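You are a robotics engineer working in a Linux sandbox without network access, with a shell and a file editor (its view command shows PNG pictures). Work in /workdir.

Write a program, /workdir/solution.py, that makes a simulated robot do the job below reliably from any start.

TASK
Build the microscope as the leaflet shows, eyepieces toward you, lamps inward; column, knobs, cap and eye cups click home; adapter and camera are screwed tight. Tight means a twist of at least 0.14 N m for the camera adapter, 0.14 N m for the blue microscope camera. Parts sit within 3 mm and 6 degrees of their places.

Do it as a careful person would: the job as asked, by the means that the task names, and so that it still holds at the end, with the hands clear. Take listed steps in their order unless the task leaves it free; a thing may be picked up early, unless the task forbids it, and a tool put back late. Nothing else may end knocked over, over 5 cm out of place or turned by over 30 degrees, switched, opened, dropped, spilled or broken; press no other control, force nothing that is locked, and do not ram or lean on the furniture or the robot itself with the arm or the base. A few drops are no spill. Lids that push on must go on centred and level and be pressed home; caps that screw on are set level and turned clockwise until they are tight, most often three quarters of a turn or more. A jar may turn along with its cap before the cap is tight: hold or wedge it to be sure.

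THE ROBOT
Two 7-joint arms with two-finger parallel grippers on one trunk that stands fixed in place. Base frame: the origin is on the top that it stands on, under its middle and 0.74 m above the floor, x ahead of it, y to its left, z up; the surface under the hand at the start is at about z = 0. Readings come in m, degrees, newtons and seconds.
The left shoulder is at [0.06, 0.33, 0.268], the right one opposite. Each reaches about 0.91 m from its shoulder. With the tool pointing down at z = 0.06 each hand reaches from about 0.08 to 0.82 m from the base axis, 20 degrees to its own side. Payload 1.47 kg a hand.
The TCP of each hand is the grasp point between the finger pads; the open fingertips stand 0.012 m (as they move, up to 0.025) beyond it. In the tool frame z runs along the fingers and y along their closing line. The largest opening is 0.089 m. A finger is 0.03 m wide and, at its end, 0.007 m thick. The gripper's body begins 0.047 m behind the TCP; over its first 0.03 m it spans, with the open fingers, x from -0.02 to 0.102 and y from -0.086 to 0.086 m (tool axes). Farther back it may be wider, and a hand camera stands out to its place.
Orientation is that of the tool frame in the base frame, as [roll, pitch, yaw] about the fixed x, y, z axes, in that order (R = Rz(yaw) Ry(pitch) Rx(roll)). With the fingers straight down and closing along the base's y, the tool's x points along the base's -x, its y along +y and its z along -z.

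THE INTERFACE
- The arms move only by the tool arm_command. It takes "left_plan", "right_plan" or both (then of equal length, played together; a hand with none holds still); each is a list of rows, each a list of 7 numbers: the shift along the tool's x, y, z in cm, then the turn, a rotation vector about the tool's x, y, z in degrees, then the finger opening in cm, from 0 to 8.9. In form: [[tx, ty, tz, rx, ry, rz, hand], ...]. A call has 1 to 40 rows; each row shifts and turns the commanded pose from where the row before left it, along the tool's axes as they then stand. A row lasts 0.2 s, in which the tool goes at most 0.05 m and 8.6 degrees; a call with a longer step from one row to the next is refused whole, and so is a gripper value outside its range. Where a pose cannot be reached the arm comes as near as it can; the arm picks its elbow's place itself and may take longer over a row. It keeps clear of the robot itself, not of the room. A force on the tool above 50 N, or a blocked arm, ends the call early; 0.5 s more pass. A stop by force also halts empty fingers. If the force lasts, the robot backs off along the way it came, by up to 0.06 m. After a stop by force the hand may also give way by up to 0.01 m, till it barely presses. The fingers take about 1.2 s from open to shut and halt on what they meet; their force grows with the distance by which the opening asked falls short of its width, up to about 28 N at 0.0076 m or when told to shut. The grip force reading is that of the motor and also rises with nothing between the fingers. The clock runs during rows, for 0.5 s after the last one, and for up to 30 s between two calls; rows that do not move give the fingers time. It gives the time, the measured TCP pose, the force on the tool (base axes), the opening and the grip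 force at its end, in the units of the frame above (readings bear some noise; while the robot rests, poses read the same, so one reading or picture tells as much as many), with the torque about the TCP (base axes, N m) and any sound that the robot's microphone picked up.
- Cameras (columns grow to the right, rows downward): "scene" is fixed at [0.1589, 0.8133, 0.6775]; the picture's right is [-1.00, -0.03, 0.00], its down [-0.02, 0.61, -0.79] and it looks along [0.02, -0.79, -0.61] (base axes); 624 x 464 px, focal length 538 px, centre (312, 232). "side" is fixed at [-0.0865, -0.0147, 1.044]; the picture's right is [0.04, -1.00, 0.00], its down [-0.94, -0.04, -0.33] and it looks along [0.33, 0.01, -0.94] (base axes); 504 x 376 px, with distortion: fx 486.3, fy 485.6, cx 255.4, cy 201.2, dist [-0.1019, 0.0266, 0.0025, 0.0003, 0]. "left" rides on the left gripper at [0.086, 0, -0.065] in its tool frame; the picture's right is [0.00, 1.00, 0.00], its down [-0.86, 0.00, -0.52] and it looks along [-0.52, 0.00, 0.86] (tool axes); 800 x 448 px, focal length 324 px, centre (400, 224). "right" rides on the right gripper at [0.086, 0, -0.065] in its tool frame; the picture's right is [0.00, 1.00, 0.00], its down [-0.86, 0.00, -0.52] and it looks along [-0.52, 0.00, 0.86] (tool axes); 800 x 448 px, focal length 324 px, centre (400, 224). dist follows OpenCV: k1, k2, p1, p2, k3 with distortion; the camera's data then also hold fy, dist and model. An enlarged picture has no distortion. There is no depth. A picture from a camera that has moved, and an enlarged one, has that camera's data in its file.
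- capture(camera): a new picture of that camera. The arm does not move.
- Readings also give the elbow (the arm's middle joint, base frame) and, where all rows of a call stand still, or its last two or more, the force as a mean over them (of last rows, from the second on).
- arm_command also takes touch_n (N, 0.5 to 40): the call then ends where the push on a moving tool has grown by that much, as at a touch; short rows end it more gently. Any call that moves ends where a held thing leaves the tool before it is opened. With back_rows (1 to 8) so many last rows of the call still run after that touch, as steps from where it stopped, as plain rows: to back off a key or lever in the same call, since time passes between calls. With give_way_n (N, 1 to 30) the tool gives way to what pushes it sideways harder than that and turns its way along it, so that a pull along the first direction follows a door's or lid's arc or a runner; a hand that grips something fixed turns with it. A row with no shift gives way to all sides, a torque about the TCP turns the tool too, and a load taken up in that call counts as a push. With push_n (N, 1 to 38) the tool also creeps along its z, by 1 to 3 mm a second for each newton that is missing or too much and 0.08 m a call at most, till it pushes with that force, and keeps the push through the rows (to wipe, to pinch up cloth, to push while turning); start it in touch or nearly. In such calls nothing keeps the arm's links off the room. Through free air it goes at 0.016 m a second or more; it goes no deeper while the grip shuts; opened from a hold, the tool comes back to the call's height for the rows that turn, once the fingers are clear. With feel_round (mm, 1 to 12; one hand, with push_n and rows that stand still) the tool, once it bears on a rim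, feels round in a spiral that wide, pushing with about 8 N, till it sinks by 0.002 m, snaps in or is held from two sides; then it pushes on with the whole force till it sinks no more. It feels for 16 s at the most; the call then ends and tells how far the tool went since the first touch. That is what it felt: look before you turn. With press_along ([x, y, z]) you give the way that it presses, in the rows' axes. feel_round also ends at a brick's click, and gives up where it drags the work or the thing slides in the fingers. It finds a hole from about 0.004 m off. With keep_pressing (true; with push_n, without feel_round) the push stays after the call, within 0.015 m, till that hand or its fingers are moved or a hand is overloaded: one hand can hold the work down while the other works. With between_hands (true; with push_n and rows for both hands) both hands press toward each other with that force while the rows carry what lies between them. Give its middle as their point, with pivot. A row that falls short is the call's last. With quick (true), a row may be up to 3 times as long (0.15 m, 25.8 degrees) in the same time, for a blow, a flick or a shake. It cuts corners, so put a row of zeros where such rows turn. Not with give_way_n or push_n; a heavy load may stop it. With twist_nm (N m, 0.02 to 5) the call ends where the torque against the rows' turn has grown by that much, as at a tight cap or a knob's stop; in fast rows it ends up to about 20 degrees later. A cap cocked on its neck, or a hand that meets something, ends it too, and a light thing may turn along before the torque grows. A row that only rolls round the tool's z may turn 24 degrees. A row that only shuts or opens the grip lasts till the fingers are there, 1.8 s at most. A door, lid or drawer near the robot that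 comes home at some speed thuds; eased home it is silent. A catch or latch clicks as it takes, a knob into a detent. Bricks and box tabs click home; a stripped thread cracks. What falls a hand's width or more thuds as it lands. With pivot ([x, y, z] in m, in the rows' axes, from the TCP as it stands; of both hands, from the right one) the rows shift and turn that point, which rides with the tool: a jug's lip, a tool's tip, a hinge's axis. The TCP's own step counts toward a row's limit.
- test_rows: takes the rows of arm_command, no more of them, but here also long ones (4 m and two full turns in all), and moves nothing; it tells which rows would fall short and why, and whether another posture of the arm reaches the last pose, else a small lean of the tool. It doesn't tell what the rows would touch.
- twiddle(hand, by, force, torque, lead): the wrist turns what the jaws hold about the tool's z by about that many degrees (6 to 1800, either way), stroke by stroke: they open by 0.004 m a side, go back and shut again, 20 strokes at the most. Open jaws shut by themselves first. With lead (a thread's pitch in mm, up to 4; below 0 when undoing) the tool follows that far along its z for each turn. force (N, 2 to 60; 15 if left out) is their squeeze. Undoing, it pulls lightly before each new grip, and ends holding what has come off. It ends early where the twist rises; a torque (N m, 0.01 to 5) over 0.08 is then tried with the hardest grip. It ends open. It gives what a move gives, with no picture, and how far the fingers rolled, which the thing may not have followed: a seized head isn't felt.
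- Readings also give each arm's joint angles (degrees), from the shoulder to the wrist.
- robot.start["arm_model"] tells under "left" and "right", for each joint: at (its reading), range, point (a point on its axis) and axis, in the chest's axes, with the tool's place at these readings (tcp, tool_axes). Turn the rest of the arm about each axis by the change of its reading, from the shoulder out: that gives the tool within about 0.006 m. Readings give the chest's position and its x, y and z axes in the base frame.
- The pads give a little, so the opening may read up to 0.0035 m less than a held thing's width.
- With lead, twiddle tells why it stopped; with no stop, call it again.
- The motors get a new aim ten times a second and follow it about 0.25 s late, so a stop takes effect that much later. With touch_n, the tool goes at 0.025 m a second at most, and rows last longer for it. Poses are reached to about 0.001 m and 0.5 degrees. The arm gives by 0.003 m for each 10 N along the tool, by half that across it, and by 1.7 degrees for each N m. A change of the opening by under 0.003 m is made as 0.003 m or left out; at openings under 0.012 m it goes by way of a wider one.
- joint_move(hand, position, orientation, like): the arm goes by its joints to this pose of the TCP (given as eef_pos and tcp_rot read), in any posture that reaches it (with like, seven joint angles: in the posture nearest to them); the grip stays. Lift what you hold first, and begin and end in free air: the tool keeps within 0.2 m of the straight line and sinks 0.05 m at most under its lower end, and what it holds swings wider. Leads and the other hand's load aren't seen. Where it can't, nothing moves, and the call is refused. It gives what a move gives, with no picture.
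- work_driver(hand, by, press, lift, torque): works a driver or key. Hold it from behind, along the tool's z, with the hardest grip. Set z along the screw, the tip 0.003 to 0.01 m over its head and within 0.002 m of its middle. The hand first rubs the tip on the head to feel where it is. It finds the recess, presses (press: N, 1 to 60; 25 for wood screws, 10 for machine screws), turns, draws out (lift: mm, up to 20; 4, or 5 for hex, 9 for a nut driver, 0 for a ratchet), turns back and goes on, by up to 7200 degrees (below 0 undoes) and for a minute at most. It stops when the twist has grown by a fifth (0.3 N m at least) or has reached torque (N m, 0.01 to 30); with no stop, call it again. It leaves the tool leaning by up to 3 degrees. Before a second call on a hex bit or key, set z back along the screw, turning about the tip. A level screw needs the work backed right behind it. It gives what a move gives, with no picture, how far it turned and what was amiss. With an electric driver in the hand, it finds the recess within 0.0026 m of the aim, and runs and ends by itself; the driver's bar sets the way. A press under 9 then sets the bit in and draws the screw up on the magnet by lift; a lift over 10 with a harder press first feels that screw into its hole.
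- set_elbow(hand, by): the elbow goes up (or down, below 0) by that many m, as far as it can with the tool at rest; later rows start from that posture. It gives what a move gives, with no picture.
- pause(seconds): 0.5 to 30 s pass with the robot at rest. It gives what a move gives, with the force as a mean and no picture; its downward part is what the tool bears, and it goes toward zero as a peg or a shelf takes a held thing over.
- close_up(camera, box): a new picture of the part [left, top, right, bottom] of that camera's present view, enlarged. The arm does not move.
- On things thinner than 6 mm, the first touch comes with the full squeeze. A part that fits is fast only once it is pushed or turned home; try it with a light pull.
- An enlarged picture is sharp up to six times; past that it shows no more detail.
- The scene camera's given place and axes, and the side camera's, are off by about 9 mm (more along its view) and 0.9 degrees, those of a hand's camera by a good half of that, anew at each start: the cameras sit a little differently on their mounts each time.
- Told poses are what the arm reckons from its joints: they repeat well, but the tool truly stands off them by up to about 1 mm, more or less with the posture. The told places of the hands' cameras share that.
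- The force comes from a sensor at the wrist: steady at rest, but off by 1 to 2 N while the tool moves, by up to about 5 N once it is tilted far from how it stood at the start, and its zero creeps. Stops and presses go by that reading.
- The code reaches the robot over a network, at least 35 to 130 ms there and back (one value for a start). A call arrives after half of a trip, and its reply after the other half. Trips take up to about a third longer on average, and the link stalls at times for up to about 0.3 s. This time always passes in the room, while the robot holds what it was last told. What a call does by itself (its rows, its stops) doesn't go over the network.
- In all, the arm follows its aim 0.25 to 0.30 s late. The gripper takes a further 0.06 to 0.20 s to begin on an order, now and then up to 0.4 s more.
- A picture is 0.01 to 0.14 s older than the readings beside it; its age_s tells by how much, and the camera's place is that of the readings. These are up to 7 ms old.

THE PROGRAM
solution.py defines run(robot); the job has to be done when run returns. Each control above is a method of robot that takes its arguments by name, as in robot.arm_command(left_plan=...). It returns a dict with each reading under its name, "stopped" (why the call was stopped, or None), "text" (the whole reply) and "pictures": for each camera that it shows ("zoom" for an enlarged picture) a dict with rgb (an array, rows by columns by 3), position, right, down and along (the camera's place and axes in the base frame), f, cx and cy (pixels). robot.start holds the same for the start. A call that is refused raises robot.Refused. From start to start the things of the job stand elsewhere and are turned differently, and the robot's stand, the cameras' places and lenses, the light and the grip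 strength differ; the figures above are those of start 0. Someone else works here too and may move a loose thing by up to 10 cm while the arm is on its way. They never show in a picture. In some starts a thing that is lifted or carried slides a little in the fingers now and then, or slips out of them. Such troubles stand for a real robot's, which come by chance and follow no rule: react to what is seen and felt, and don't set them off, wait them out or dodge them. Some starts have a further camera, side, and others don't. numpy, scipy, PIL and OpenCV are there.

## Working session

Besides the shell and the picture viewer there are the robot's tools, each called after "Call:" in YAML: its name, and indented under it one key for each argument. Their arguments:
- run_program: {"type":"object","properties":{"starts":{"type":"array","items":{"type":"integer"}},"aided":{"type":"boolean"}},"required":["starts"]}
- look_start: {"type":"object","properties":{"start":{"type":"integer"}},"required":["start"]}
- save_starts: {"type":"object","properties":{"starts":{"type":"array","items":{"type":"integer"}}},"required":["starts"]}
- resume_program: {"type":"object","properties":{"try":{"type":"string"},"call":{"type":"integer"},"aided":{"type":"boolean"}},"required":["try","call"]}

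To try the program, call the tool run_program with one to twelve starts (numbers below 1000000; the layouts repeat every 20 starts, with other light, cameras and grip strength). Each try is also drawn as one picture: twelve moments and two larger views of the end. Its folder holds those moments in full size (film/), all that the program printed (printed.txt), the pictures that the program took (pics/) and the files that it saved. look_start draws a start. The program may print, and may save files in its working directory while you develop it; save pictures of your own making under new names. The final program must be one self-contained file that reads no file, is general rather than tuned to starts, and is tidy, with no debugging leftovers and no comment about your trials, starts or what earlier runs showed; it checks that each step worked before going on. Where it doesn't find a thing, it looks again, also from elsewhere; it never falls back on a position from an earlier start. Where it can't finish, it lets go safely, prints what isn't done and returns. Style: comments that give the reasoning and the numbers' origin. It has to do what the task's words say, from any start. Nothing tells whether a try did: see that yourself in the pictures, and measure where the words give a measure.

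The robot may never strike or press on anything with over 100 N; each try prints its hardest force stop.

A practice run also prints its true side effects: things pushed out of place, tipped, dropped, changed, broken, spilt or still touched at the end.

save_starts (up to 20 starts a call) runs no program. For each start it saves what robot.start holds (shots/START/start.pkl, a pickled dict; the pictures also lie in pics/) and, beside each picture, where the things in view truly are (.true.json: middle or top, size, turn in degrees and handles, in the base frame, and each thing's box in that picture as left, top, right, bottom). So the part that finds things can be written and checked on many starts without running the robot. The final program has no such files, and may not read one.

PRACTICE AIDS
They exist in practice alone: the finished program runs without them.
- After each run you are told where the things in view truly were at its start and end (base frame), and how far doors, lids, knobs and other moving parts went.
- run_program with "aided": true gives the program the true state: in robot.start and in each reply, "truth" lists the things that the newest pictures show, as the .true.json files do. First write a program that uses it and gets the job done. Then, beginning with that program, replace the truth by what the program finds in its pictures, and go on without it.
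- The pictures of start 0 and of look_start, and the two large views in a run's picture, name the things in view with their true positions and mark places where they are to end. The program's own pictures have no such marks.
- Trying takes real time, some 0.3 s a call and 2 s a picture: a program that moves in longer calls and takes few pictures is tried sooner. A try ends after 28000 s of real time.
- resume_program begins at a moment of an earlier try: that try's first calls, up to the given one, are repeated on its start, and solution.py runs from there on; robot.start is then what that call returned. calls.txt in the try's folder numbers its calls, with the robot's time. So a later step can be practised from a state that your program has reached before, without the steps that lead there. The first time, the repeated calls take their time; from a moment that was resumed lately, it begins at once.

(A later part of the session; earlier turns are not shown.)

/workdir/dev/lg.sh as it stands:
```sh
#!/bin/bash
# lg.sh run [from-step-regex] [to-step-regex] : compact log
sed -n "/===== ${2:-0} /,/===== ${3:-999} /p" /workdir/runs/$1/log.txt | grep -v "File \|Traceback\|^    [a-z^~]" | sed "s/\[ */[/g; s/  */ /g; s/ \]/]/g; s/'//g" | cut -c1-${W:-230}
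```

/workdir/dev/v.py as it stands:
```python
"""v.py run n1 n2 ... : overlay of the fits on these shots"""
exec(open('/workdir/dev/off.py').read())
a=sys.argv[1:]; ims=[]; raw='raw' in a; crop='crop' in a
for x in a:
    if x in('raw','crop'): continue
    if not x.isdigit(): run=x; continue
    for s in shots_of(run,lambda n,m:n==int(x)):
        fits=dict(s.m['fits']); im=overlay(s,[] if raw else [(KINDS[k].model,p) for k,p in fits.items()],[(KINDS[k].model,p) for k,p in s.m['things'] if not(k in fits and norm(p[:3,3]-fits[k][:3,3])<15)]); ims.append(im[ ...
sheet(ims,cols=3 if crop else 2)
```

```bash
cd /workdir; W=190 bash dev/lg.sh 037_start2 10 11 | head -40; python3 dev/v.py 037_start2 603 606 037_start10 336 037_start1 564
```

```text
590 ===== 10 right lamp real 1658
590 CHOSE right lean 0/0 w 20 yaw 91 to -90 0.1s
591 r 1 t1062 p [254. 151.7 169.5] y90 F [0.2 -0.3 0.4] M [0.05, 0.04, 0.01] w34.0 
592 r 4 t1065 p [253.5 152.2 209.6] y90 F [0.2 -0.3 0.5] M [0.03, 0.04, 0.01] w34.0 
593 r swing t1067 p [272.4 -222.8 390.] y91 F [0.3 -0.3 0.7] M [0.03, 0.05, 0.01] w34.0 q [-10 -49 19 126 15 101 -85] 
594 r 11 t1070 p [271.3 -221.3 149.] y90 F [0.1 -0.5 0.8] M [0.06, 0.02, 0.0] w34.0 
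595 SEE spot lamp [595] True met [0.85, 0.24, 0.27, 0.54, 0.32] moved [-0.8 1.1 0.3 0.7 -0. -0.8] at [271.8 -215. 4.3 0.5 -0.6 89.8]
596 r 16 {touch_n: 6} t1074 p [271.2 -222.4 79.9] y90 F [0. -0.3 0.7] M [0.04, 0.01, 0.01] w34.0 
597 SEE spot lamp [597] True met [0.95] moved [0. 0.2 0.2 0.5 0. 0.2] at [271.8 -214.8 4.5 1. -0.9 90.]
597 SEE spot lamp [595, 597] True met [0.89] moved [-0.1 0.6 0.4 0.1 0. -0.2] at [271.7 -214.2 4.8 1. -1. 89.8]
598 r 1 t1076 p [271.2 -222.4 80.] y90 F [0. -0.2 0.8] M [0.02, 0.02, 0.01] w19.6 
599 r 9 {touch_n: 25} t1078 p [272.3 -221.7 108.3] y90 F [-0.1 -0.6 0.2] M [0.07, -0.01, 0.0] w19.6 
600 r 4 t1082 p [271.4 -222.3 147.8] y90 F [-0.1 -0.5 0.3] M [0.06, 0.0, 0.0] w19.6 
601 r swing t1084 p [362.1 -96.5 247.6] y4 F [0.1 -0.4 0.3] M [0.03, 0.03, 0.0] w19.6 q [14 -19 19 132 11 66 24] 
602 r swing t1088 p [252.3 28.4 207.5] y-90 F [0.1 -0.4 0.4] M [0.06, 0.03, 0.0] w19.6 q [62 -11 0 132 0 58 152] 
603 SEE base [603] True met [0.89] moved [-0.3 1.2 0.2 0. 0. -0.1] at [260.1 90.9 24. -0. -0.4 -0.2]
604 r 3 t1089 p [252.6 28.9 202.2] y-90 F [0. -0.4 0.4] M [0.03, 0.01, 0.02] w19.6 
605 r 16 {touch_n: 6} t1093 p [252.9 30.5 134.5] y-90 F [0.1 -0.4 0.2] M [0.03, 0.02, 0.01] w19.6 
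606 SEE base [603, 606] True met [0.85] moved [-0. -0.1 0.3 0. -0. -0.1] at [260.2 90.8 24.4 -0. -0.4 -0.3]
606 HOLD 606 [0.44, 0.48, 0.31, 0.24, 0.21, 0.52, 0.39, 0.23, 0.22, 0.5, 0.31, 0.32, 0.33] moved [-0.2 0. -0.1 0. -0.2 -0.]
607 r 5 {touch_n: 5} t1095 p [254. 28.7 128.8] y-90 F [0. -0.4 0.3] M [0.05, 0.01, 0.01] w19.6 
612 CREEP [0.8 -0.3 0.] -> [-0. -0. -0.] 0.3 p [253.2 29. 119.8] F [0. -0.4 0.3]
612 in off [-0.2 -0. 20.3]
613 r 23 {touch_n: 8} t1104 p [254.2 28.7 116.3] y-90 F [0.1 -0.3 0.3] M [0.03, 0.03, 0.01] w19.6 [TOUCH]
614 r 4 t1106 p [253.5 28.9 120.7] y-90 F [-0.1 -0.4 0.2] M [0.05, 0.0, 0.01] w19.6 
616 CREEP [0.3 -1.4 0.] -> [0.1 -0.5 0.] -0.4 p [253.3 29.8 118.9] F [0. -0.2 0.2]
617 r 22 {touch_n: 8} t1110 p [253.9 30.6 115.9] y-90 F [0.1 -0.6 1.5] M [-0.02, -0.01, 0.01] w19.6 [TOUCH]
618 r 4 t1112 p [253.2 30.2 120.] y-90 F [0. -0.3 0.] M [0.03, 0.02, 0.01] w19.6 
620 CREEP [0. 2.5 -0.] -> [-0.1 0. -0.] 0.1 p [253.1 27.7 119.4] F [0.1 -0.2 0.3]
621 r 22 {touch_n: 8} t1117 p [253.3 27.9 116.1] y-90 F [0.1 -0.2 0.2] M [0.01, 0.03, 0.0] w19.6 [TOUCH]
622 r 4 t1118 p [253.3 28.1 120.7] y-90 F [0. -0.3 0.1] M [0.03, 0.02, 0.0] w19.6 
624 CREEP [1.2 -1.6 0.] -> [0.2 -0.8 0.] -0.1 p [252.3 28.9 119.2] F [0.2 -0.3 0.1]
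625 r 22 {touch_n: 8} t1123 p [252.7 30.3 115.5] y-90 F [0.2 0. 1.1] M [0.04, 0.01, 0.01] w19.6 [TOUCH]
626 r 4 t1124 p [252.3 29.7 119.4] y-90 F [0.2 -0.2 0.] M [0.0, 0.04, 0.01] w19.6 
628 CREEP [-2. 1.4 -0.] -> [0.2 0.1 0.] 0.9 p [254.5 28.4 120.2] F [0. -0.3 0.]
629 r 23 {touch_n: 8} t1129 p [254.4 28.3 115.1] y-90 F [0.1 -0.1 0.3] M [0.01, 0.03, 0.02] w19.2 [TOUCH]
630 r 4 t1131 p [254.4 28.4 119.4] y-90 F [0. -0.2 0.1] M [0.01, 0.01, 0.02] w19.2 
632 CREEP [2.3 0. 0.] -> [0.2 -0.3 0.] -0.4 p [252.3 28.1 118.9] F [0. -0.3 0.1]
633 r 22 {touch_n: 8} t1136 p [251.9 29.4 114.3] y-90 F [-0.3 0. 1.2] M [0.04, 0.04, 0.0] w19.2 [TOUCH]
634 r 4 t1137 p [252.2 28.9 118.5] y-90 F [0.1 -0.3 0.2] M [0.02, 0.03, 0.0] w19.2 
```

View /workdir/pics/a.png

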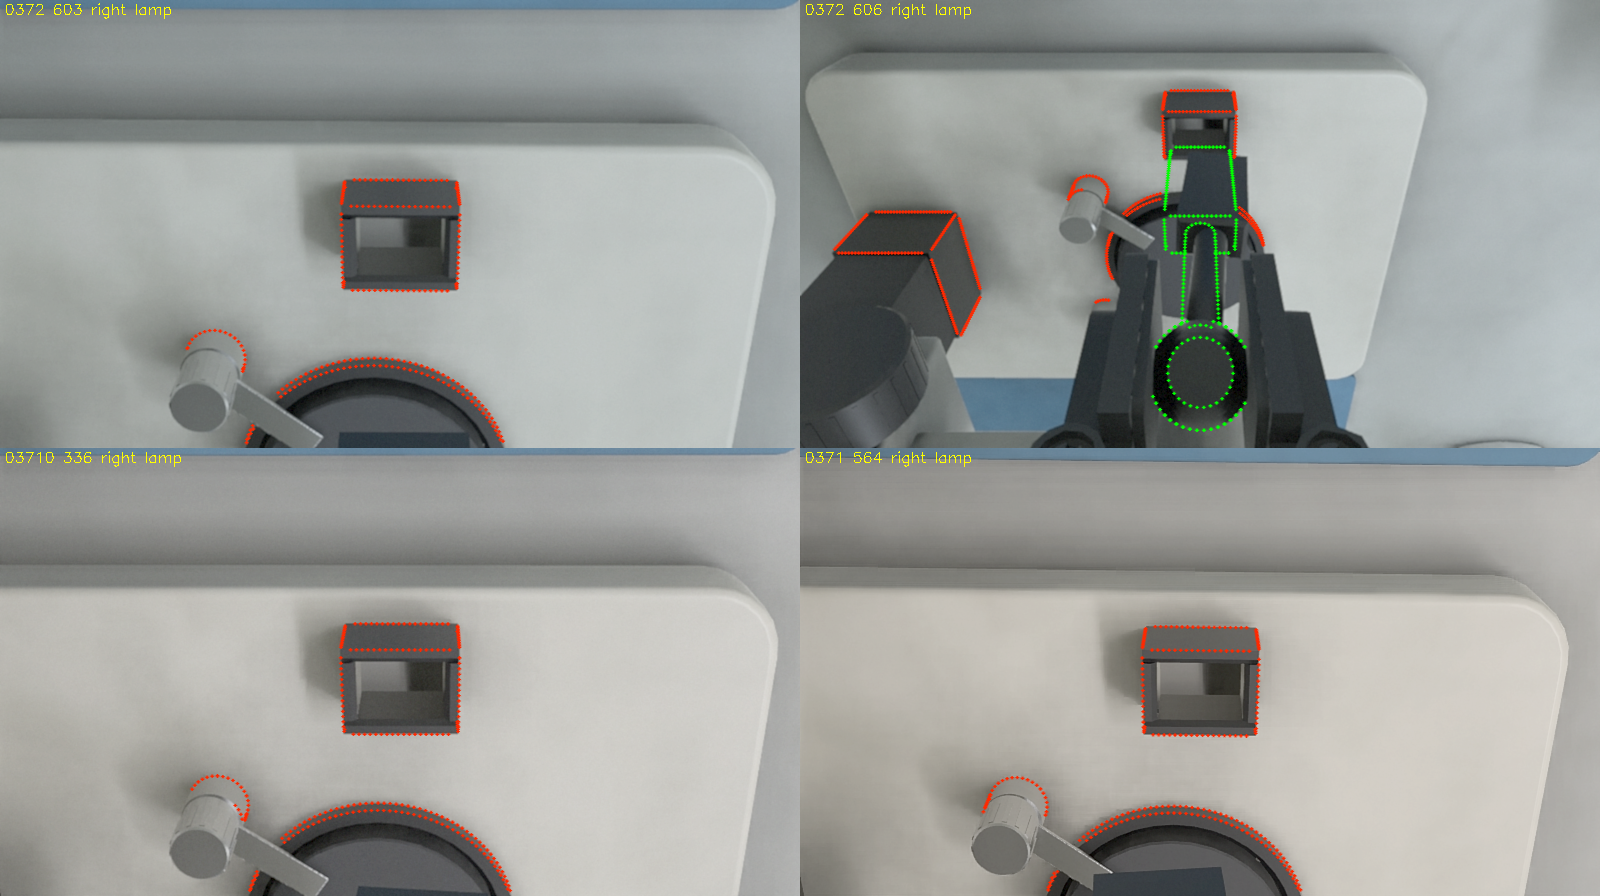

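```bash
cd /workdir; W=170 bash dev/lg.sh 037_start1 5 6 | cut -c1-170 | head -150
```

```text
225 ===== 5 focus arm real 667
225 CHOSE left lean 0/0 w 54 yaw 180 to 180 0.2s
226 l 1 t457 p [372.6 56.3 246.8] y-90 F [-0.6 -0.7 0.7] M [0.02, -0.09, -0.06] w68.4 
227 l swing t461 p [368.3 314.9 156.1] y-180 F [-0.3 -0.6 0.8] M [0.08, -0.04, 0.0] w68.4 q [44 -35 -40 154 -26 57 -156] 
228 l 4 t462 p [367.7 314.3 116.] y180 F [-0.4 -0.5 0.8] M [0.06, -0.06, -0.01] w68.4 
229 SEE focus arm [229] True met [0.91] moved [0.6 -0.2 0.3 -0. 0. 0.1] at [403.6 314.2 4.3 0. 0. 0.1]
230 l 16 {touch_n: 6} t466 p [369.1 314.4 47.] y180 F [-0.4 -0.6 0.7] M [0.09, -0.06, -0.01] w68.4 
231 SEE focus arm [231] True met [0.85, 0.85, 0.85, 0.33, 0.33] moved [0.3 0.2 -0.1 0. 0. 0.] at [403.9 314.4 4.2 0. 0. 0.1]
231 SEE focus arm [229, 231] True met [0.9] moved [-0.1 -0.1 -0. 0. 0. -0.1] at [403.8 314.3 4.2 0. 0.1 0.1]
232 l 1 t469 p [369. 314.3 46.8] y180 F [0.5 -0.5 0.8] M [0.05, 0.01, 0.0] w54.0 
233 l 4 {touch_n: 25} t470 p [368.6 314. 54.7] y180 F [-0.5 -0.6 -2.3] M [0.08, -0.07, -0.01] w54.0 
234 l 4 t472 p [368.8 314.7 94.7] y-180 F [-0.5 -0.6 -2.3] M [0.08, -0.08, -0.01] w54.0 
235 l swing t474 p [338.6 168.8 331.] y-180 F [-0.6 -0.5 -2.7] M [0.07, -0.09, -0.01] w54.0 q [31 -31 -1 128 0 82 -150] 
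236 SEE column [236] True met [0.74, 0.74, 0.73, 0.44, 0.39] moved [0.8 0.2 0.6 0. 0. -0.1] at [374.7 89.5 22.2 0.1 -0.1 -0.3]
237 l 5 t476 p [338.8 89.6 328.3] y180 F [-0.5 -0.4 -2.1] M [0.06, -0.07, -0.01] w54.0 
238 l 17 {touch_n: 6} t480 p [339.9 89.7 260.] y180 F [-0.4 -0.6 -1.8] M [0.08, -0.06, -0.01] w54.0 
239 SEE column [236, 239] True met [0.73, 0.32, 0.75, 0.49, 0.39] moved [-0.3 0.2 0.5 -0. 0. -0.] at [374.4 89.7 22.7 0.1 -0.1 -0.3]
239 HOLD 239 [0.85] moved [-0.5 0. 0.2 -0. 0.2 -0.1]
240 l 4 {touch_n: 5} t482 p [339. 90. 254.4] y180 F [-0.6 -0.6 -1.8] M [0.07, -0.09, 0.0] w54.0 
245 CREEP [0.4 0.4 0.] -> [-0.3 -0.1 -0.] -1.0 p [338.3 89.5 244.3] F [-0.5 -0.5 -2.1]
245 in off [-0.1 -0.1 111.1]
246 l 40 {touch_n: 8} t491 p [338.9 89.6 242.2] y180 F [-1.4 0.3 -1.6] M [0.1, -0.05, 0.01] w54.0 [TOUCH]
247 l 4 t492 p [339. 89.5 246.3] y180 F [-0.5 -0.7 -2.] M [0.1, -0.06, 0.0] w54.0 
249 CREEP [2. -0. 0.] -> [-0.4 -0.2 -0.] 0.3 p [336.6 89.3 244.1] F [-0.3 -0.4 -1.8]
250 l 40 {touch_n: 8} t497 p [337.1 89.5 241.5] y180 F [0. -0.3 -2.] M [0.05, -0.11, 0.0] w54.0 [TOUCH]
251 l 4 t499 p [336.9 89.7 245.5] y179 F [-0.5 -0.5 -2.2] M [0.06, -0.06, -0.01] w54.0 
253 CREEP [-2.7 0.2 -0.] -> [0. -0.1 -0.] 0.7 p [339.6 89.4 244.5] F [-0.5 -0.6 -2.1]
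254 l 40 {touch_n: 8} t503 p [339. 89.4 242.4] y179 F [-1.4 -0.3 -1.7] M [0.08, -0.04, 0.01] w54.0 [TOUCH]
255 l 4 t504 p [339.3 89.4 246.6] y179 F [-0.5 -0.4 -2.2] M [0.05, -0.07, 0.0] w54.0 
257 CREEP [1.7 1. 0.] -> [0.2 0.5 0.] -0.4 p [337.8 88.9 243.4] F [-0.5 -0.5 -2.2]
258 l 40 {touch_n: 8} t509 p [337.9 89.2 242.] y180 F [-0.8 0.1 -1.7] M [0.1, -0.07, 0.01] w54.0 [TOUCH]
259 l 4 t510 p [337.4 88.8 246.6] y180 F [-0.6 -0.4 -2.2] M [0.05, -0.08, 0.0] w54.0 
261 CREEP [-1.6 -1.8 -0.] -> [-0.1 -0.2 -0.] -0.7 p [338.9 90.4 243.1] F [-0.5 -0.2 -2.1]
262 l 40 {touch_n: 8} t515 p [338.9 90.3 242.] y180 F [-1.1 0. -1.3] M [0.08, -0.04, 0.02] w54.0 [TOUCH]
263 l 4 t516 p [339.4 90.2 245.7] y180 F [-0.3 -0.1 -2.2] M [0.01, -0.05, 0.0] w54.0 
265 CREEP [0.5 1.8 0.] -> [-0.3 0.2 -0.] -0.1 p [338.6 88.6 243.7] F [-0.4 -0.3 -2.1]
266 l 40 {touch_n: 8} t521 p [338.6 88.9 242.5] y180 F [-1. 0.4 -1.7] M [0.06, -0.05, 0.0] w54.0 [TOUCH]
267 l 4 t522 p [338.8 89. 246.3] y180 F [-0.3 -0.3 -2.2] M [0.04, -0.05, -0.01] w54.0 
269 CREEP [1.1 -1.6 0.] -> [-0.2 0.4 0.] 0.1 p [337.5 91. 243.9] F [-0.6 -0.4 -2.1]
270 l 40 {touch_n: 8} t528 p [338.3 90. 228.2] y-180 F [0.5 -0.8 -1.4] M [0.03, -0.03, 0.0] w54.0 [TOUCH]
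271 l 38 {touch_n: 9} t529 p [338.2 90.2 227.7] y-180 F [0.4 -0.7 -1.5] M [0.03, -0.04, 0.03] w54.0 [TOUCH]
272 l 37 {touch_n: 11} t530 p [338.3 90.3 227.2] y180 F [1.7 -0.2 -1.5] M [0.04, -0.12, 0.03] w54.0 [TOUCH]
272 out off [-0.1 1. 94.1]
272 PRINT The focus arm: it sticks 94 mm short of home.
273 l 9 {touch_n: 15} t532 p [338.2 90.6 254.4] y180 F [-0.3 -0.3 -2.3] M [0.04, -0.04, 0.0] w54.0 
274 l 21 {touch_n: 15} t537 p [338.6 89.2 328.6] y180 F [-0.4 -0.4 -2.3] M [0.05, -0.05, -0.01] w54.0 
275 l 3 t538 p [338.6 89.2 328.6] y180 F [-0.4 -0.3 -2.3] M [0.04, -0.05, -0.01] w54.0 
276 l swing t541 p [339.1 169.3 332.8] y180 F [-0.3 -0.2 -2.3] M [0.02, -0.04, -0.01] w54.0 q [32 -31 -2 128 -1 83 -150] 
277 SEE column [277] True met [0.75, 0.32, 0.75, 0.47, 0.42] moved [0.2 0.1 0.4 -0. 0. -0.2] at [374.6 89.7 23. 0.1 -0.1 -0.5]
278 l 5 t544 p [339.5 90.3 329.] y179 F [-0.4 -0.2 -2.2] M [0.02, -0.06, -0.01] w54.0 
279 l 17 {touch_n: 6} t548 p [339.1 90. 261.5] y179 F [-0.3 -0.3 -2.2] M [0.04, -0.05, 0.0] w54.0 
280 SEE column [277, 280] True met [0.75, 0.33, 0.75, 0.47, 0.43] moved [-0.2 0.1 0.3 -0. 0. -0.1] at [374.4 89.9 23.3 0.1 -0.1 -0.6]
280 HOLD 280 [0.84, 0.84, 0.62, 0.58, 0.19, 0.24, 0.23, 0.27, 0.39, 0.32, 0.45, 0.47, 0.39] moved [0.4 0. 0.6 -0. -0.9 0.]
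281 l 4 {touch_n: 5} t550 p [338.4 89.7 255.3] y180 F [-0.4 -0.4 -2.] M [0.04, -0.06, -0.01] w54.0 
286 CREEP [-0.7 -0.2 -0.] -> [0. -0.2 -0.] 0.5 p [339.1 89.7 247.1] F [-0.5 -0.2 -2.]
286 in off [0.1 -0. 112.6]
287 l 40 {touch_n: 8} t566 p [339.4 90.5 135.5] y180 F [-0.2 -0.1 -1.7] M [0.01, -0.05, 0.0] w54.0 [TOUCH]
287 out off [0.2 0.6 1.]
288 l 1 t567 p [339.4 90.5 135.6] y180 F [-0.5 -0.3 0.9] M [0.02, -0.07, -0.01] w66.0 
289 l 6 t568 p [340.2 90.4 245.8] y180 F [-0.5 -0.1 0.8] M [0.01, -0.07, -0.01] w66.0 
290 SEE column [290] True met [0.33, 0.6, 0.34, 0.41, 0.15] moved [0.3 0.3 -0. -0. -0. -0.] at [374.8 90.1 21.5 0. -0.1 -0.6]
290 SEE focus arm [290] True met [0.88] moved [-0.8 -0.2 1.9 0. 0.9 0.] at [373.9 90.2 91.5 0.1 -0. -0.4]
290 FIT sits 3.0 mm and 1 degrees off [-0.7 0.1 1.9 0. 0.1 0.2] 
291 l 4 t570 p [340.5 140.1 270.4] y180 F [-0.6 -0.2 0.8] M [0.02, -0.1, -0.01] w66.0 
292 SEE column [290, 292] True met [0.59, 0.6, 0.39, 0.17, 0.18] moved [-0.4 0. -0. -0.1 0. -0.3] at [374.3 89.9 21.5 -0. -0.1 -0.9]
292 SEE focus arm [290, 292] True met [0.81, 0.27, 0.33, 0.28, 0.2] moved [0.1 0. 1. -0.1 -0.2 0.1] at [374. 90.2 92.5 -0. -0.2 -0.3]
292 FIT sits 3.7 mm and 1 degrees off [-0.2 0.3 2.9 0. -0.1 0.5] 
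292 PRINT The focus arm: it sits 3.7 mm and 1 degrees off.
292 CHOSE right lean 0/0 w 54 yaw 180 to 179 0.1s
293 l swing t576 p [300.1 620.5 349.1] y50 F [-0.6 -0.1 0.8] M [0.0, -0.08, -0.01] w66.0 q [-49 -20 -1 117 0 83 0] 
294 r 1 t577 p [431. -359. 400.4] y-0 F [0.3 1. 0.1] M [-0.14, 0.04, 0.01] w69.2 
295 r swing t580 p [338.9 91.7 244.4] y180 F [0.1 0.6 0.] M [-0.08, 0.0, 0.01] w69.2 q [55 6 2 107 -1 67 -122] 
296 r 4 t582 p [338.9 89.8 205.3] y180 F [0. 0.7 0.1] M [-0.09, -0.01, 0.01] w69.2 
297 SEE focus arm [297] True met [0.92] moved [-0.1 0.8 0.8 -0.1 -0.1 0.1] at [373.8 91. 93.3 -0.1 -0.4 -0.3]
298 r 18 {touch_n: 6} t586 p [338. 91.7 135.4] y180 F [0.3 0.8 0.2] M [-0.11, 0.05, 0.01] w69.2 
299 SEE focus arm [299] True met [0.8, 0.81, 0.75, 0.35, 0.34] moved [-0. 0.2 0. 0.1 -0.1 -0.] at [373.8 91.2 93.3 0.1 -0.4 -0.3]
299 SEE focus arm [297, 299] True met [0.87] moved [0. 0. 0. 0.1 -0. 0.] at [373.9 91.2 93.3 0.2 -0.5 -0.3]
300 r 1 t588 p [338. 91.5 135.5] y180 F [0. 0.5 0.2] M [-0.1, 0.0, 0.02] w54.0 
301 r 31 {touch_n: 25} t595 p [337.9 91.2 251.5] y180 F [0. 1. -3.] M [-0.13, -0.01, 0.0] w54.0 
302 r 4 t597 p [338.1 91.6 291.3] y180 F [0.1 1. -2.9] M [-0.13, 0.01, 0.0] w54.0 
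303 r swing t598 p [339.6 171.6 332.] y179 F [0.5 0.7 -3.1] M [-0.08, 0.07, 0.0] w54.0 q [59 20 2 74 -1 86 -118] 
304 SEE column [304] True met [0.61, 0.6, 0.09, 0.35, 0.28] moved [1.6 -0.2 0.9 -0. 0. -0.1] at [375.8 89.6 22.4 -0.1 -0.1 -0.9]
305 r 5 t600 p [339.8 90.7 327.9] y179 F [0.2 0.9 -3.] M [-0.13, 0.03, 0.0] w54.0 
306 r 17 {touch_n: 6} t604 p [340.1 90.4 260.9] y179 F [-0.2 0.7 -2.8] M [-0.09, -0.03, 0.01] w54.0 
307 SEE column [304, 307] True met [0.65, 0.65, 0.65, 0.35, 0.28] moved [-0.4 0.4 0.8 -0. 0. 0.1] at [375.4 89.9 23.2 -0.1 -0.1 -0.8]
307 HOLD 307 [0.85] moved [-0.1 0. -0. 0. 0. 0.]
308 r 5 {touch_n: 5} t607 p [339.1 90.9 254.3] y179 F [-0.2 0.6 -2.9] M [-0.07, -0.02, 0.01] w54.0 
313 CREEP [-0.2 0.3 -0.] -> [0.5 -0.2 0.] 0.3 p [339.8 90.4 245.9] F [0. 0.8 -2.7]
313 in off [0.6 0. 112.4]
314 r 40 {touch_n: 8} t616 p [338.4 90.8 243.2] y179 F [-0.4 1.2 -1.9] M [-0.07, 0.01, 0.03] w54.0 [TOUCH]
315 r 4 t617 p [339.4 90.1 247.4] y179 F [0.1 1. -2.6] M [-0.13, 0.02, 0.0] w54.0 
317 CREEP [0.9 -0.3 0.] -> [-0.1 -0. -0.] -0.4 p [338.4 90.4 245.] F [0. 0.7 -2.8]
318 r 40 {touch_n: 8} t622 p [338.3 91.2 242.6] y179 F [0.1 2.7 -2.9] M [-0.01, -0.01, 0.08] w54.0 [TOUCH]
319 r 4 t624 p [339. 90.5 247.3] y179 F [0.3 0.9 -2.8] M [-0.12, 0.05, 0.0] w54.0 
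321 CREEP [-2.1 0.1 -0.] -> [-0.5 -0.4 -0.] 0.1 p [340.6 90. 245.5] F [-0.9 1.5 -1.6]
322 r 40 {touch_n: 8} t628 p [340.2 90.1 245.] y179 F [-1. 0.3 -1.9] M [-0.08, 0.02, 0.02] w54.0 [TOUCH]
323 r 4 t629 p [340.9 90.4 248.5] y179 F [0. 0.9 -2.9] M [-0.11, 0.0, 0.0] w54.0 
325 CREEP [1.8 1.1 0.] -> [0.4 0.3 0.] 0.8 p [339.5 89.6 246.2] F [0.1 0.7 -2.8]
326 r 40 {touch_n: 8} t634 p [339. 89.8 244.1] y179 F [-0.5 1.1 -2.] M [-0.03, 0.02, 0.03] w54.0 [TOUCH]
327 r 4 t636 p [339.8 89. 247.3] y179 F [-0.1 0.8 -2.9] M [-0.09, -0.02, 0.01] w54.0 
329 CREEP [-0.7 -2.5 0.] -> [-0.1 -0.6 0.] -0.0 p [340.4 90.9 245.4] F [-0.1 0.6 -3.]
330 r 40 {touch_n: 8} t640 p [339.5 91.5 244.2] y179 F [-2.9 0.1 -1.1] M [-0.1, 0.04, 0.03] w54.0 [TOUCH]
331 r 4 t641 p [340.4 91.7 248.2] y179 F [-0.3 0.9 -2.8] M [-0.12, -0.04, 0.01] w54.0 
333 CREEP [-0. 2.4 -0.] -> [0.3 0.2 0.] 0.3 p [340.7 89.5 245.7] F [-0.5 1. -2.]
334 r 40 {touch_n: 8} t646 p [339.4 90.3 244.1] y179 F [-2.5 1.2 -1.6] M [-0.06, -0.01, 0.05] w54.0 [TOUCH]
335 r 4 t647 p [340.2 89.4 248.1] y179 F [0. 1. -3.] M [-0.12, 0.01, 0.0] w54.0 
337 CREEP [1. -2.1 0.] -> [-0.3 -0.5 0.] -0.7 p [338.9 91. 244.7] F [0. 0.6 -2.7]
338 r 40 {touch_n: 8} t658 p [338.3 91.5 136.2] y179 F [-1.1 1.3 -2.3] M [-0.05, -0.06, 0.05] w54.0 [TOUCH]
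339 r 11 {touch_n: 9} t660 p [338.3 91.6 136.2] y179 F [-0.5 0.8 -2.4] M [-0.05, -0.03, 0.02] w54.0 [TOUCH]
340 r 11 {touch_n: 11} t662 p [338.3 91.6 136.2] y179 F [-0.5 0.9 -2.2] M [-0.07, -0.02, 0.02] w54.0 [TOUCH]
340 out off [-1.3 1. 2.6]
340 PRINT The focus arm: it sticks 3 mm short of home.
341 r 32 {touch_n: 15} t669 p [339.3 90.9 252.5] y179 F [-0.2 0.6 -3.1] M [-0.07, -0.03, 0.0] w54.0 
342 r 21 {touch_n: 15} t674 p [339.2 91. 329.] y179 F [0.3 0.6 -3.2] M [-0.08, 0.04, 0.0] w54.0 
343 r 3 t675 p [339.2 90.9 328.9] y179 F [0.1 0.8 -2.9] M [-0.1, 0.03, 0.0] w54.0 
344 r swing t677 p [341.1 171.3 333.4] y179 F [-0.2 0.5 -3.1] M [-0.07, -0.04, 0.01] w54.0 q [59 20 2 73 -1 86 -118] 
345 SEE column [345] True met [0.66, 0.36, 0.66, 0.35, 0.67] moved [-0.4 -0. 0.7 -0. 0. 0.2] at [374.9 89.8 23.9 -0.1 -0.1 -0.6]
346 r 5 t679 p [338.5 90.4 330.2] y179 F [0.2 0.8 -3.] M [-0.11, 0.03, 0.0] w54.0 
347 r 17 {touch_n: 6} t683 p [339.1 90.6 262.2] y179 F [-0.1 0.6 -2.6] M [-0.07, -0.01, 0.01] w54.0 
348 SEE column [345, 348] True met [0.66, 0.36, 0.67, 0.36, 0.25] moved [-0.3 0.3 0.6 -0. 0. 0.1] at [374.5 90.1 24.5 -0.1 -0.1 -0.5]
348 HOLD 348 [0.12, 0.2, 0.41, 0.9] moved [0.9 -0. 10.7 -0. -3. 0.]
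349 r 4 {touch_n: 5} t686 p [340.3 90.8 266.] y179 F [0. 0.7 -2.9] M [-0.08, -0.01, 0.01] w54.0 
354 CREEP [0.2 0.1 0.] -> [0. -0. 0.] 0.2 p [340.2 90.7 257.8] F [0.2 0.8 -2.6]
354 in off [0.1 -0.1 112.2]
355 r 40 {touch_n: 8} t702 p [339.5 91.2 146.3] y180 F [0.3 2.4 -1.7] M [-0.12, -0.06, 0.05] w54.0 [TOUCH]
355 out off [-0.4 0.8 1.]
356 r 1 t703 p [339.3 91.3 146.7] y179 F [-1.7 0.2 1.4] M [-0.08, -0.12, -0.03] w65.6 
357 r 6 t704 p [338.5 90.8 256.6] y179 F [-0.1 0.9 0.2] M [-0.1, -0.01, 0.0] w65.6 
358 SEE column [358] False met [0.21, 0.22, 0.21, 0.3, 0.1] moved [0. -0. 0. 0. -0. -0.] at [374.6 90.3 21.5 0.1 -0.1 -0.5]
358 SEE focus arm [358] True met [0.69, 0.41, 0.34, 0.19, 0.21] moved [-0.8 -0.3 2.1 0.1 1.2 -0.1] at [373.4 90.8 91.6 0.1 0.2 -0.3]
358 FIT sits 3.4 mm and 1 degrees off [-1. 0.5 2.1 0.1 0.4 0.2] 
359 r 4 t707 p [340.6 140.5 281.4] y179 F [-0.1 0.9 -0.2] M [-0.11, -0.01, 0.01] w65.6 
360 SEE column [358, 360] True met [0.55, 0.29, 0.5, 0.18, 0.23] moved [-0.6 0.8 -0.1 0. -0. 0.1] at [374.1 91.2 21.4 0.1 -0.1 -0.3]
360 SEE focus arm [358, 360] True met [0.82, 0.29, 0.39, 0.26, 0.22] moved [0.3 0.3 1.6 0.1 -0.6 0.1] at [373.7 91. 93.2 0.2 -0.3 -0.2]
360 FIT sits 4.4 mm and 1 degrees off [-0.2 -0.1 3.7 0.1 -0.2 0.1] 
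360 PRINT The focus arm: it sits 4.4 mm and 1 degrees off.
360 CHOSE left lean 0/0 w 54 yaw 180 to 180 0.2s
361 r swing t712 p [430.5 -359.3 400.2] y-0 F [-0.1 0.6 0.] M [-0.08, 0.0, 0.01] w65.6 q [-4 -19 0 108 0 91 -4] 
362 l 1 t713 p [300.4 620.3 349.2] y50 F [-0.3 0. 0.5] M [-0.01, -0.04, 0.0] w68.8 
363 l swing t717 p [338.6 90.8 244.5] y180 F [-0.4 0. 0.7] M [-0.02, -0.06, -0.01] w68.8 q [40 -21 0 135 0 66 -140] 
364 l 4 t718 p [337.9 90.9 205.4] y180 F [-0.5 0. 0.8] M [-0.02, -0.08, 0.0] w68.8 
365 SEE focus arm [365] True met [0.87] moved [0.5 -1.1 -0.6 -0.1 -0.2 -0.] at [374.2 89.9 92.6 0.1 -0.5 -0.2]
366 l 18 {touch_n: 6} t723 p [338.5 89.8 134.7] y180 F [-0.6 0.2 0.7] M [-0.04, -0.08, -0.01] w68.8 
367 SEE focus arm [367] True met [0.82, 0.82, 0.82, 0.28, 0.34] moved [-0.1 -0.1 -1.1 -0. 0.6 -0.1] at [374.1 89.8 91.4 0.1 0. -0.3]
367 SEE focus arm [365, 367] True met [0.84, 0.84, 0.84, 0.29, 0.3] moved [0. 0.4 0.6 0.4 -0.3 0.1] at [374.1 90.3 92. 0.6 -0.2 -0.2]
368 l 1 t726 p [338.6 89.8 134.8] y180 F [-0.5 0.2 0.7] M [-0.02, -0.08, -0.02] w54.0 
369 l 31 {touch_n: 25} t733 p [337.8 89.9 250.1] y180 F [-0.6 0. -2.6] M [-0.02, -0.09, -0.01] w54.0 
370 l 4 t735 p [337.8 89.7 290.7] y180 F [-0.5 0.1 -2.6] M [-0.04, -0.07, 0.0] w54.0 
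371 l swing t736 p [338.9 171. 332.] y180 F [-0.6 0.1 -2.3] M [-0.03, -0.09, 0.0] w54.0 q [31 -31 -1 128 -1 82 -150] 
372 SEE column [372] True met [0.74, 0.74, 0.74, 0.48, 0.74] moved [1.3 -1.9 0.7 0. 0. -0.2] at [375.4 89.3 22.2 0.1 -0.1 -0.6]
```

```bash
cd /workdir; for r in 037_start1 037_start2 037_start10 037_start12; do echo == $r; grep -E "MOUNT|SEE base|FIND base" runs/$r/log.txt | head -14 | cut -c1-200; done; cat src/p6_search.py
```

```text
== 037_start1
18 FIND base [array([258.9,  88.8,  24. ,   0. ,   0. ,   0.3])] [(0.48, 0.84, 0), (0.22, 0.72, 0), (0.23, 0.54, 0), (0.18, 0.65, 0)]
30 MOUNT [0.68, 4.76, 0.29, -0.38, 0.38, -0.49] 0.83
43 MOUNT [3.8, -0.5, -0.98, 0.35, 0.55, 0.15] 0.82
43 SEE base [3, 5, 7, 9, 12, 14, 16, 18] True met [0.74, 0.38, 0.36, 0.72, 0.41] moved [ 1.9  1.9  0.1  0.  -0.   0.1] at [260.7  90.7  24.1   0.    0.    0.4]
53 SEE base [53] True met [0.89] moved [-0.6 -0.3 -0.3 -0.  -0.  -0.3] at [260.1  90.4  23.9   0.   -0.    0.1]
56 SEE base [53, 56] True met [0.89] moved [-0.   0.   0.1 -0.  -0.  -0. ] at [260.1  90.4  24.   -0.   -0.1   0.1]
109 SEE base [109] True met [0.87] moved [-0.1 -0.1 -0.   0.  -0.  -0. ] at [260.   90.3  23.9  -0.   -0.1   0.1]
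112 SEE base [109, 112] True met [0.89] moved [ 0.  -0.   0.2 -0.  -0.   0. ] at [260.1  90.3  24.1  -0.   -0.1   0.1]
122 SEE base [122] True met [0.92] moved [ 0.  -0.1 -0.1  0.  -0.  -0. ] at [260.1  90.3  24.   -0.   -0.1   0. ]
134 SEE base [134] True met [0.93] moved [ 0.   0.  -0.2  0.   0.   0.1] at [260.1  90.2  23.9  -0.   -0.1   0.1]
137 SEE base [134, 137] True met [0.89] moved [ 0.  -0.1  0.1  0.  -0.   0. ] at [260.1  90.2  23.9   0.   -0.1   0.1]
151 SEE base [151] True met [0.91] moved [-0.  -0.1 -0.1  0.  -0.  -0. ] at [260.1  90.   23.8   0.   -0.2   0.1]
161 SEE base [161] True met [0.91] moved [ 0.3  0.1  0.2 -0.   0.  -0.1] at [260.3  90.2  24.1  -0.   -0.1   0. ]
164 SEE base [161, 164] True met [0.9] moved [ 0.  -0.   0.1  0.  -0.   0. ] at [260.4  90.2  24.1   0.   -0.1   0.1]
== 037_start2
18 FIND base [array([259.7,  89. ,  24. ,  -0. ,   0. ,   0. ])] [(0.76, 0.84, 0), (0.22, 0.71, 0), (0.22, 0.7, 0), (0.21, 0.64, 0)]
30 MOUNT [0.06, -3.11, -0.88, -0.02, -0.21, 0.04] 0.85
43 MOUNT [1.65, 6.32, -12.64, 0.92, 0.32, 0.11] 0.73
43 SEE base [3, 5, 7, 9, 12, 14, 16, 18] True met [0.56, 0.32, 0.33, 0.66, 0.35] moved [ 0.8  2.6 -4.8 -0.   0.  -0.3] at [260.5  91.6  19.2  -0.    0.   -0.3]
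53 SEE base [53] True met [0.54, 0.35, 0.83, 0.27, 0.35] moved [-2.1 -1.4  2.7  0.   0.   0.4] at [258.4  90.3  21.9   0.    0.    0. ]
56 SEE base [53, 56] True met [0.73, 0.46, 0.32, 0.28, 0.33] moved [ 0.4 -0.1  0.9  0.  -0.1  0.2] at [258.8  90.1  22.8   0.   -0.1   0.2]
66 SEE base [66] True met [0.95] moved [-0.5  0.2 -0.1 -0.  -0.  -0.1] at [258.3  90.3  22.7  -0.   -0.1   0.1]
77 SEE base [77] True met [0.97] moved [ 0.4 -0.1 -0.  -0.  -0.   0.2] at [258.6  90.1  22.6  -0.   -0.1   0.3]
80 SEE base [77, 80] True met [0.79, 0.57, 0.43, 0.38, 0.4] moved [ 0.1 -0.   0.2 -0.1 -0.   0.1] at [258.6  90.   22.7  -0.1  -0.2   0.4]
115 SEE base [115] True met [0.96] moved [-0.4 -0.2 -0.4  0.  -0.  -0. ] at [258.3  89.8  22.3  -0.1  -0.2   0.4]
125 SEE base [125] True met [0.94] moved [ 0.9 -0.7  0.3  0.  -0.  -0.1] at [259.2  89.2  22.6  -0.   -0.2   0.3]
128 SEE base [125, 128] True met [0.91] moved [ 0.  -0.   0.1  0.1 -0.  -0. ] at [259.1  89.2  22.7   0.   -0.2   0.2]
163 SEE base [163] True met [0.94] moved [-0.2 -0.3 -0.3  0.1 -0.   0.1] at [259.   88.8  22.4   0.1  -0.3   0.3]
174 SEE base [174] True met [0.82, 0.82, 0.35, 0.44, 0.41] moved [ 1.6  0.4 -0.9 -0.  -0.  -0.1] at [260.6  89.5  21.4   0.1  -0.3   0.2]
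== 037_start10
18 FIND base [array([259.5,  90.4,  24. ,  -0. ,  -0. ,  -0.1])] [(0.68, 0.86, 0), (0.37, 0.66, 0), (0.21, 0.65, 0), (0.2, 0.64, 0)]
30 MOUNT [4.83, -1.36, -1.38, 0.45, 0.03, 0.27] 0.87
43 MOUNT [-6.28, -1.56, 1.89, 0.55, -0.07, -0.2] 0.87
43 SEE base [3, 5, 7, 9, 12, 14, 16, 18] True met [0.71, 0.4, 0.36, 0.39, 0.43] moved [-0.1 -0.  -0.6 -0.   0.   0.1] at [259.4  90.3  23.4  -0.   -0.   -0. ]
53 SEE base [53] True met [0.83, 0.29, 0.21, 0.24, 0.16] moved [ 0.4  0.4  0.6 -0.   0.   0. ] at [259.8  90.7  24.   -0.    0.    0. ]
56 SEE base [53, 56] True met [0.85, 0.3, 0.26, 0.35, 0.44] moved [-0.  -0.1  0.3 -0.1 -0.  -0.1] at [259.8  90.6  24.3  -0.1   0.   -0. ]
66 SEE base [66] True met [0.87] moved [-0.1 -0.1  0.   0.   0.  -0. ] at [259.6  90.5  24.3  -0.1   0.   -0. ]
78 SEE base [78] True met [0.97] moved [ 0.  -0.3  0.2  0.   0.   0.1] at [259.6  90.2  24.5  -0.    0.    0. ]
81 SEE base [78, 81] True met [0.94] moved [-0.1 -0.   0.1  0.  -0.1 -0. ] at [259.6  90.2  24.5   0.   -0.1   0. ]
91 SEE base [91] True met [0.95] moved [-0.1 -0.1 -0.3  0.  -0.   0. ] at [259.5  90.1  24.2   0.   -0.1   0. ]
102 SEE base [102] True met [0.91] moved [ 0.2  0.1  0.1 -0.   0.  -0. ] at [259.6  90.3  24.4   0.   -0.1  -0. ]
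105 SEE base [102, 105] True met [0.87] moved [ 0.  -0.1 -0.1  0.  -0.   0.1] at [259.7  90.2  24.3   0.   -0.1   0.1]
115 SEE base [115] True met [0.92] moved [-0.1  0.1 -0.1  0.  -0.  -0. ] at [259.6  90.3  24.2   0.   -0.1   0. ]
126 SEE base [126] True met [0.96] moved [-0.1  0.2 -0.8  0.   0.  -0. ] at [259.5  90.6  23.4   0.   -0.1  -0. ]
== 037_start12
18 FIND base [array([260.9,  90.6,  24. ,   0. ,  -0. ,  -0. ])] [(0.79, 0.84, 0), (0.44, 0.65, 0), (0.24, 0.65, 0), (0.21, 0.63, 0)]
30 MOUNT [2.57, -1.16, 10.07, 0.14, 0.03, -0.1] 0.87
43 MOUNT [2.79, 3.28, 4.66, -0.08, -0.14, -0.2] 0.87
43 SEE base [3, 5, 7, 9, 12, 14, 16, 18] True met [0.77, 0.41, 0.39, 0.42, 0.44] moved [-0.1 -1.2 -0.  -0.  -0.   0. ] at [260.7  89.4  24.    0.   -0.   -0. ]
53 SEE base [53] True met [0.93] moved [-0.1  0.1  0.2 -0.   0.   0.1] at [260.6  89.5  24.1  -0.   -0.    0.1]
56 SEE base [53, 56] True met [0.82, 0.38, 0.38, 0.82, 0.36] moved [-0.3 -0.1 -0.2 -0.   0.  -0.1] at [260.3  89.4  24.   -0.    0.    0. ]
66 SEE base [66] True met [0.89] moved [ 0.1  0.2 -0.3  0.  -0.  -0.1] at [260.5  89.6  23.7  -0.   -0.   -0.1]
78 SEE base [78] True met [0.92] moved [0.  0.6 0.5 0.  0.  0.1] at [260.4  90.2  24.1  -0.    0.    0. ]
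81 SEE base [78, 81] True met [0.91] moved [-0. -0. -0. -0. -0. -0.] at [260.4  90.1  24.1  -0.    0.    0. ]
91 SEE base [91] True met [0.9] moved [ 0.1 -0.   0.1  0.  -0.   0. ] at [260.5  90.1  24.2  -0.   -0.    0. ]
102 SEE base [102] True met [0.92] moved [ 0.3 -0.   0.2 -0.   0.  -0.1] at [260.8  90.2  24.4  -0.   -0.   -0.1]
105 SEE base [102, 105] True met [0.93] moved [-0.  -0.1 -0.1  0.  -0.   0. ] at [260.7  90.1  24.3  -0.   -0.   -0.1]
115 SEE base [115] True met [0.95] moved [-0.4  0.1 -0.3 -0.  -0.   0. ] at [260.3  90.2  24.   -0.   -0.   -0. ]
126 SEE base [126] True met [0.88] moved [ 0.6 -0.2 -0.5 -0.  -0.   0. ] at [260.9  89.9  23.6  -0.   -0.1   0. ]


def finger_edges(opening):
    """Each finger's outline as the camera sees it: its back, its tip, and its pad's end and far side."""
    tip, pad = fingertip(opening), opening / 2
    strokes = [((15.55, pad + 7.05, tip - 3), (15.55, pad + 7.05, tip - 16)),
               ((14.95, pad + 2, tip - 0.6), (14.95, pad + 6, tip - 0.6)),
               ((-12, pad, tip), (12, pad, tip)),
               ((-15.25, pad, tip - 5), (-15.25, pad, tip - 32))]
    return Model(*[Stroke(*np.multiply(ends, (1, side, 1))) for ends in strokes for side in (1, -1)])


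def finger_views(shots, mount):
    return [(shot, finger_edges(shot.width), lambda numbers: inv(mount @ twist(numbers[:6])), ()) for shot in shots]


def rough_mount(shots):
    """Where the camera truly sits in the tool frame, by the fingers in these shots. It may be
    a centimetre off its told place, so the fit starts from many guesses."""
    guesses = [MOUNT @ shift(*offset) for offset in itertools.product((-5, 0, 5), (-5, 0, 5), (-8, 0, 8))]
    fits = [(guess, *fit(finger_views(shots, guess), (5, 5, 8, 0.2, 0.2, 0.2), (5, 3, 2, 1, 1))) for guess in guesses]
    guess, numbers, _ = max(fits, key=lambda found: found[2])
    return guess @ twist(numbers)


def fine_mount(finger_shots, base_shots, base):
    """The same more closely: the fingers tell the camera's place, and the base, seen from all
    round, tells which way it looks. Gives the share of the edges that were met as well."""
    mount = rough_mount(finger_shots)
    base_views = [(shot, BASE.model, lambda numbers, tool=shot.tool:
                   inv(tool @ mount @ twist(numbers[:6])) @ base @ twist(numbers[6:]), ()) for shot in base_shots]
    numbers, met = fit(finger_views(finger_shots, mount) + base_views,
                       (2, 2, 2, 1, 1, 1, 5, 5, 2, 0.2, 0.2, 2), (4, 3, 2, 1, 0.5, 0.5))
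    return mount @ twist(numbers[:6]), met


class Overview:
    """Several wide shots laid over each other as level slices through the room. An edge stands
    out only in the slice at its true height, which tells tall things from flat ones and from print."""
    CELL, BORDER = 1.5, 115   # the border, in cells, is as wide as the largest thing reaches

    def __init__(self, shots):
        self.shots, self.slices = shots, {}
        eyes = np.array([shot.camera[:2, 3] for shot in shots])
        self.low = eyes.min(0) - 200   # what lies farther from under the camera is seen too slanted
        self.size = tuple(int(side / self.CELL) for side in np.ptp(eyes, axis=0) + 400)
        self.clear = [shot.clear() for shot in shots]

    def slice(self, z, tone=None):
        """How much of a tone there is at height z, or else the edges there. Each is a vector at
        twice its angle, so that either side may be the darker one, and of length 1 if it's clear."""
        if (z, tone) not in self.slices:
            total, count = 0, 0.3
            grid = shift(*self.low, z) @ np.diag([self.CELL, self.CELL, 1, 1])
            for shot, clear in zip(self.shots, self.clear):
                lens = np.c_[shot.focal * np.eye(3, 2), np.r_[shot.centre, 1]]
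                warp = lens @ (inv(shot.camera) @ grid)[:3, [0, 1, 3]]
                image, seen = (cv2.warpPerspective(layer.astype(np.float32), warp, self.size,
                                                   flags=cv2.INTER_LINEAR | cv2.WARP_INVERSE_MAP)
                               for layer in (shot.image if tone is None else shot.tones[tone], clear))
                seen = cv2.erode(seen, np.ones((5, 5)))
                if tone is None:
                    dx, dy = (cv2.Sobel(image, -1, *order, scale=1 / 8) for order in ((1, 0), (0, 1)))
                    image = np.array([(dy * dy - dx * dx).sum(2), -2 * (dx * dy).sum(2)])
                    image /= (dx * dx + dy * dy).sum(2) + 0.05 ** 2
                total, count = total + image * seen, count + seen
            self.slices[z, tone] = np.pad((total / count).reshape(-1, *self.size[::-1]), [(0, 0)] + [(self.BORDER,) * 2] * 2)
        return self.slices[z, tone]

    def guesses(self, model, rest, repeat):
        """Yields (score, the share of its top that has the right tone, pose) for a thing that
        rests like this on the level, the likeliest first."""
        above = apply(inv(rest), (0, 0, 1e4))
        edges, ways = model.outline(above, 2.0)
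        edges, ways = apply(rest, edges), ways @ rest[:3, :3].T
        edges = [(point, way) for point, way in zip(edges, ways) if abs(way[2]) < 0.9]
        edges, faces = edges[::len(edges) // 120 + 1], []
        for shape in model.solids:
            points = apply(shape.at, shape.skin(3))
            points = points[~model.hides(above, points + 1.5 * above / norm(above), -1)]
            if shape.tone is not None:   # small shapes get more than their share: they tell the way round
                faces += [(point, shape.tone) for point in apply(rest, points[::int(len(points) ** 0.5) + 1])]
        reach = max(norm(point[:2]) for point, _ in edges)
        count = int(np.ceil(repeat / min(np.degrees(5 / reach), 15))) or 1   # its rim moves 5 mm at most
        best, turns, toned = np.zeros((3, *self.size[::-1]), np.float32)
        for yaw in np.arange(count) * repeat / count:
            spin, (shape, colour) = turn(z=yaw), np.zeros((2, *best.shape), np.float32)

            def add(total, point, tone, weights):
                x, y = np.round(apply(spin, point)[:2] / self.CELL).astype(int) + self.BORDER
                # Slices lie 8 mm apart: then shots from 130 mm apart agree within a cell.
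                for layer, weight in zip(self.slice(8 * round(point[2] / 8), tone), weights):
                    cv2.scaleAdd(layer[y:y + self.size[1], x:x + self.size[0]], weight, total, total)

            for point, way in edges:
                angle = 2 * (np.arctan2(way[1], way[0]) + np.radians(yaw))
                add(shape, point, None, np.array([np.cos(angle), np.sin(angle)]) / len(edges))
            for point, tone in faces:
                add(colour, point, tone, [1 / len(faces)])
            better = shape * colour > best
            best[better], turns[better], toned[better] = (shape * colour)[better], yaw, colour[better]
        peaks = np.argwhere((best == cv2.dilate(best, np.ones((9, 9)))) & (best > 0.05))
        for row, column in peaks[np.argsort(-best[tuple(peaks.T)])]:
            place = self.low + self.CELL * np.array([column, row])
            yield best[row, column], toned[row, column], shift(*place) @ turn(z=turns[row, column]) @ rest

    def matches(self, kind, others, count, levels):
        """Yields (the share of edges met, that of the right tone, pose) for where a thing may stand,
        or may have fallen on one of these levels."""
        model, skin = kind.model, kind.model.skin(5)

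        def likeliest(rest, number):
            guesses = self.guesses(model, rest, kind.repeat if abs(rest[2, 2]) > 0.999 else 360)
            return list(itertools.islice((g for g in guesses if clearance(apply(g[2], skin), others) > -4), number))

        def refined(pose, *more):
            return refine(model, pose, self.shots, shift(*apply(pose, model.middle)), *more)

        for _, toned, pose in likeliest(shift(z=kind.stand), 6 + 2 * count):
            hiding = others + [(kind.holder, pose)] if kind.holder else others
            pose, met = refined(pose, (3, 3, 1.5, 0.01, 0.01, 5), hiding, (4, 2, 1.5))
            pose[2, 3] = kind.stand   # its height is known better than it's seen from so far
            yield met, toned, pose
        fallen = [guess for level in levels for rest in kind.rests(level) for guess in likeliest(rest, 2)]
        for _, toned, pose in sorted(fallen, key=lambda guess: -guess[0])[:25]:
            pose, met = refined(pose, (4, 4, 4, 12, 12, 12), others, (6, 4, 3, 2, 1.5, 1))
            if apply(pose, skin)[:, 2].min() > -3:
                yield 0.9 * met, toned, pose   # with six numbers free, a fit meets more by chance

    def find(self, kind, others, count=1, levels=()):
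        """The poses of up to so many things of this kind, apart from the others.
        True matches score 0.5 or more, and chance ones stay under 0.4."""
        skin, found = kind.model.skin(5), []
        for met, toned, pose in sorted(self.matches(kind, others, count, levels), key=lambda m: -m[0] * min(m[1], 0.8)):
            apart = clearance(apply(pose, skin), [(kind.model, other) for other in found]) > -2
            if apart and met * min(toned / 0.6, 1) > 0.42:
                found.append(pose)
        return found[:count]
```

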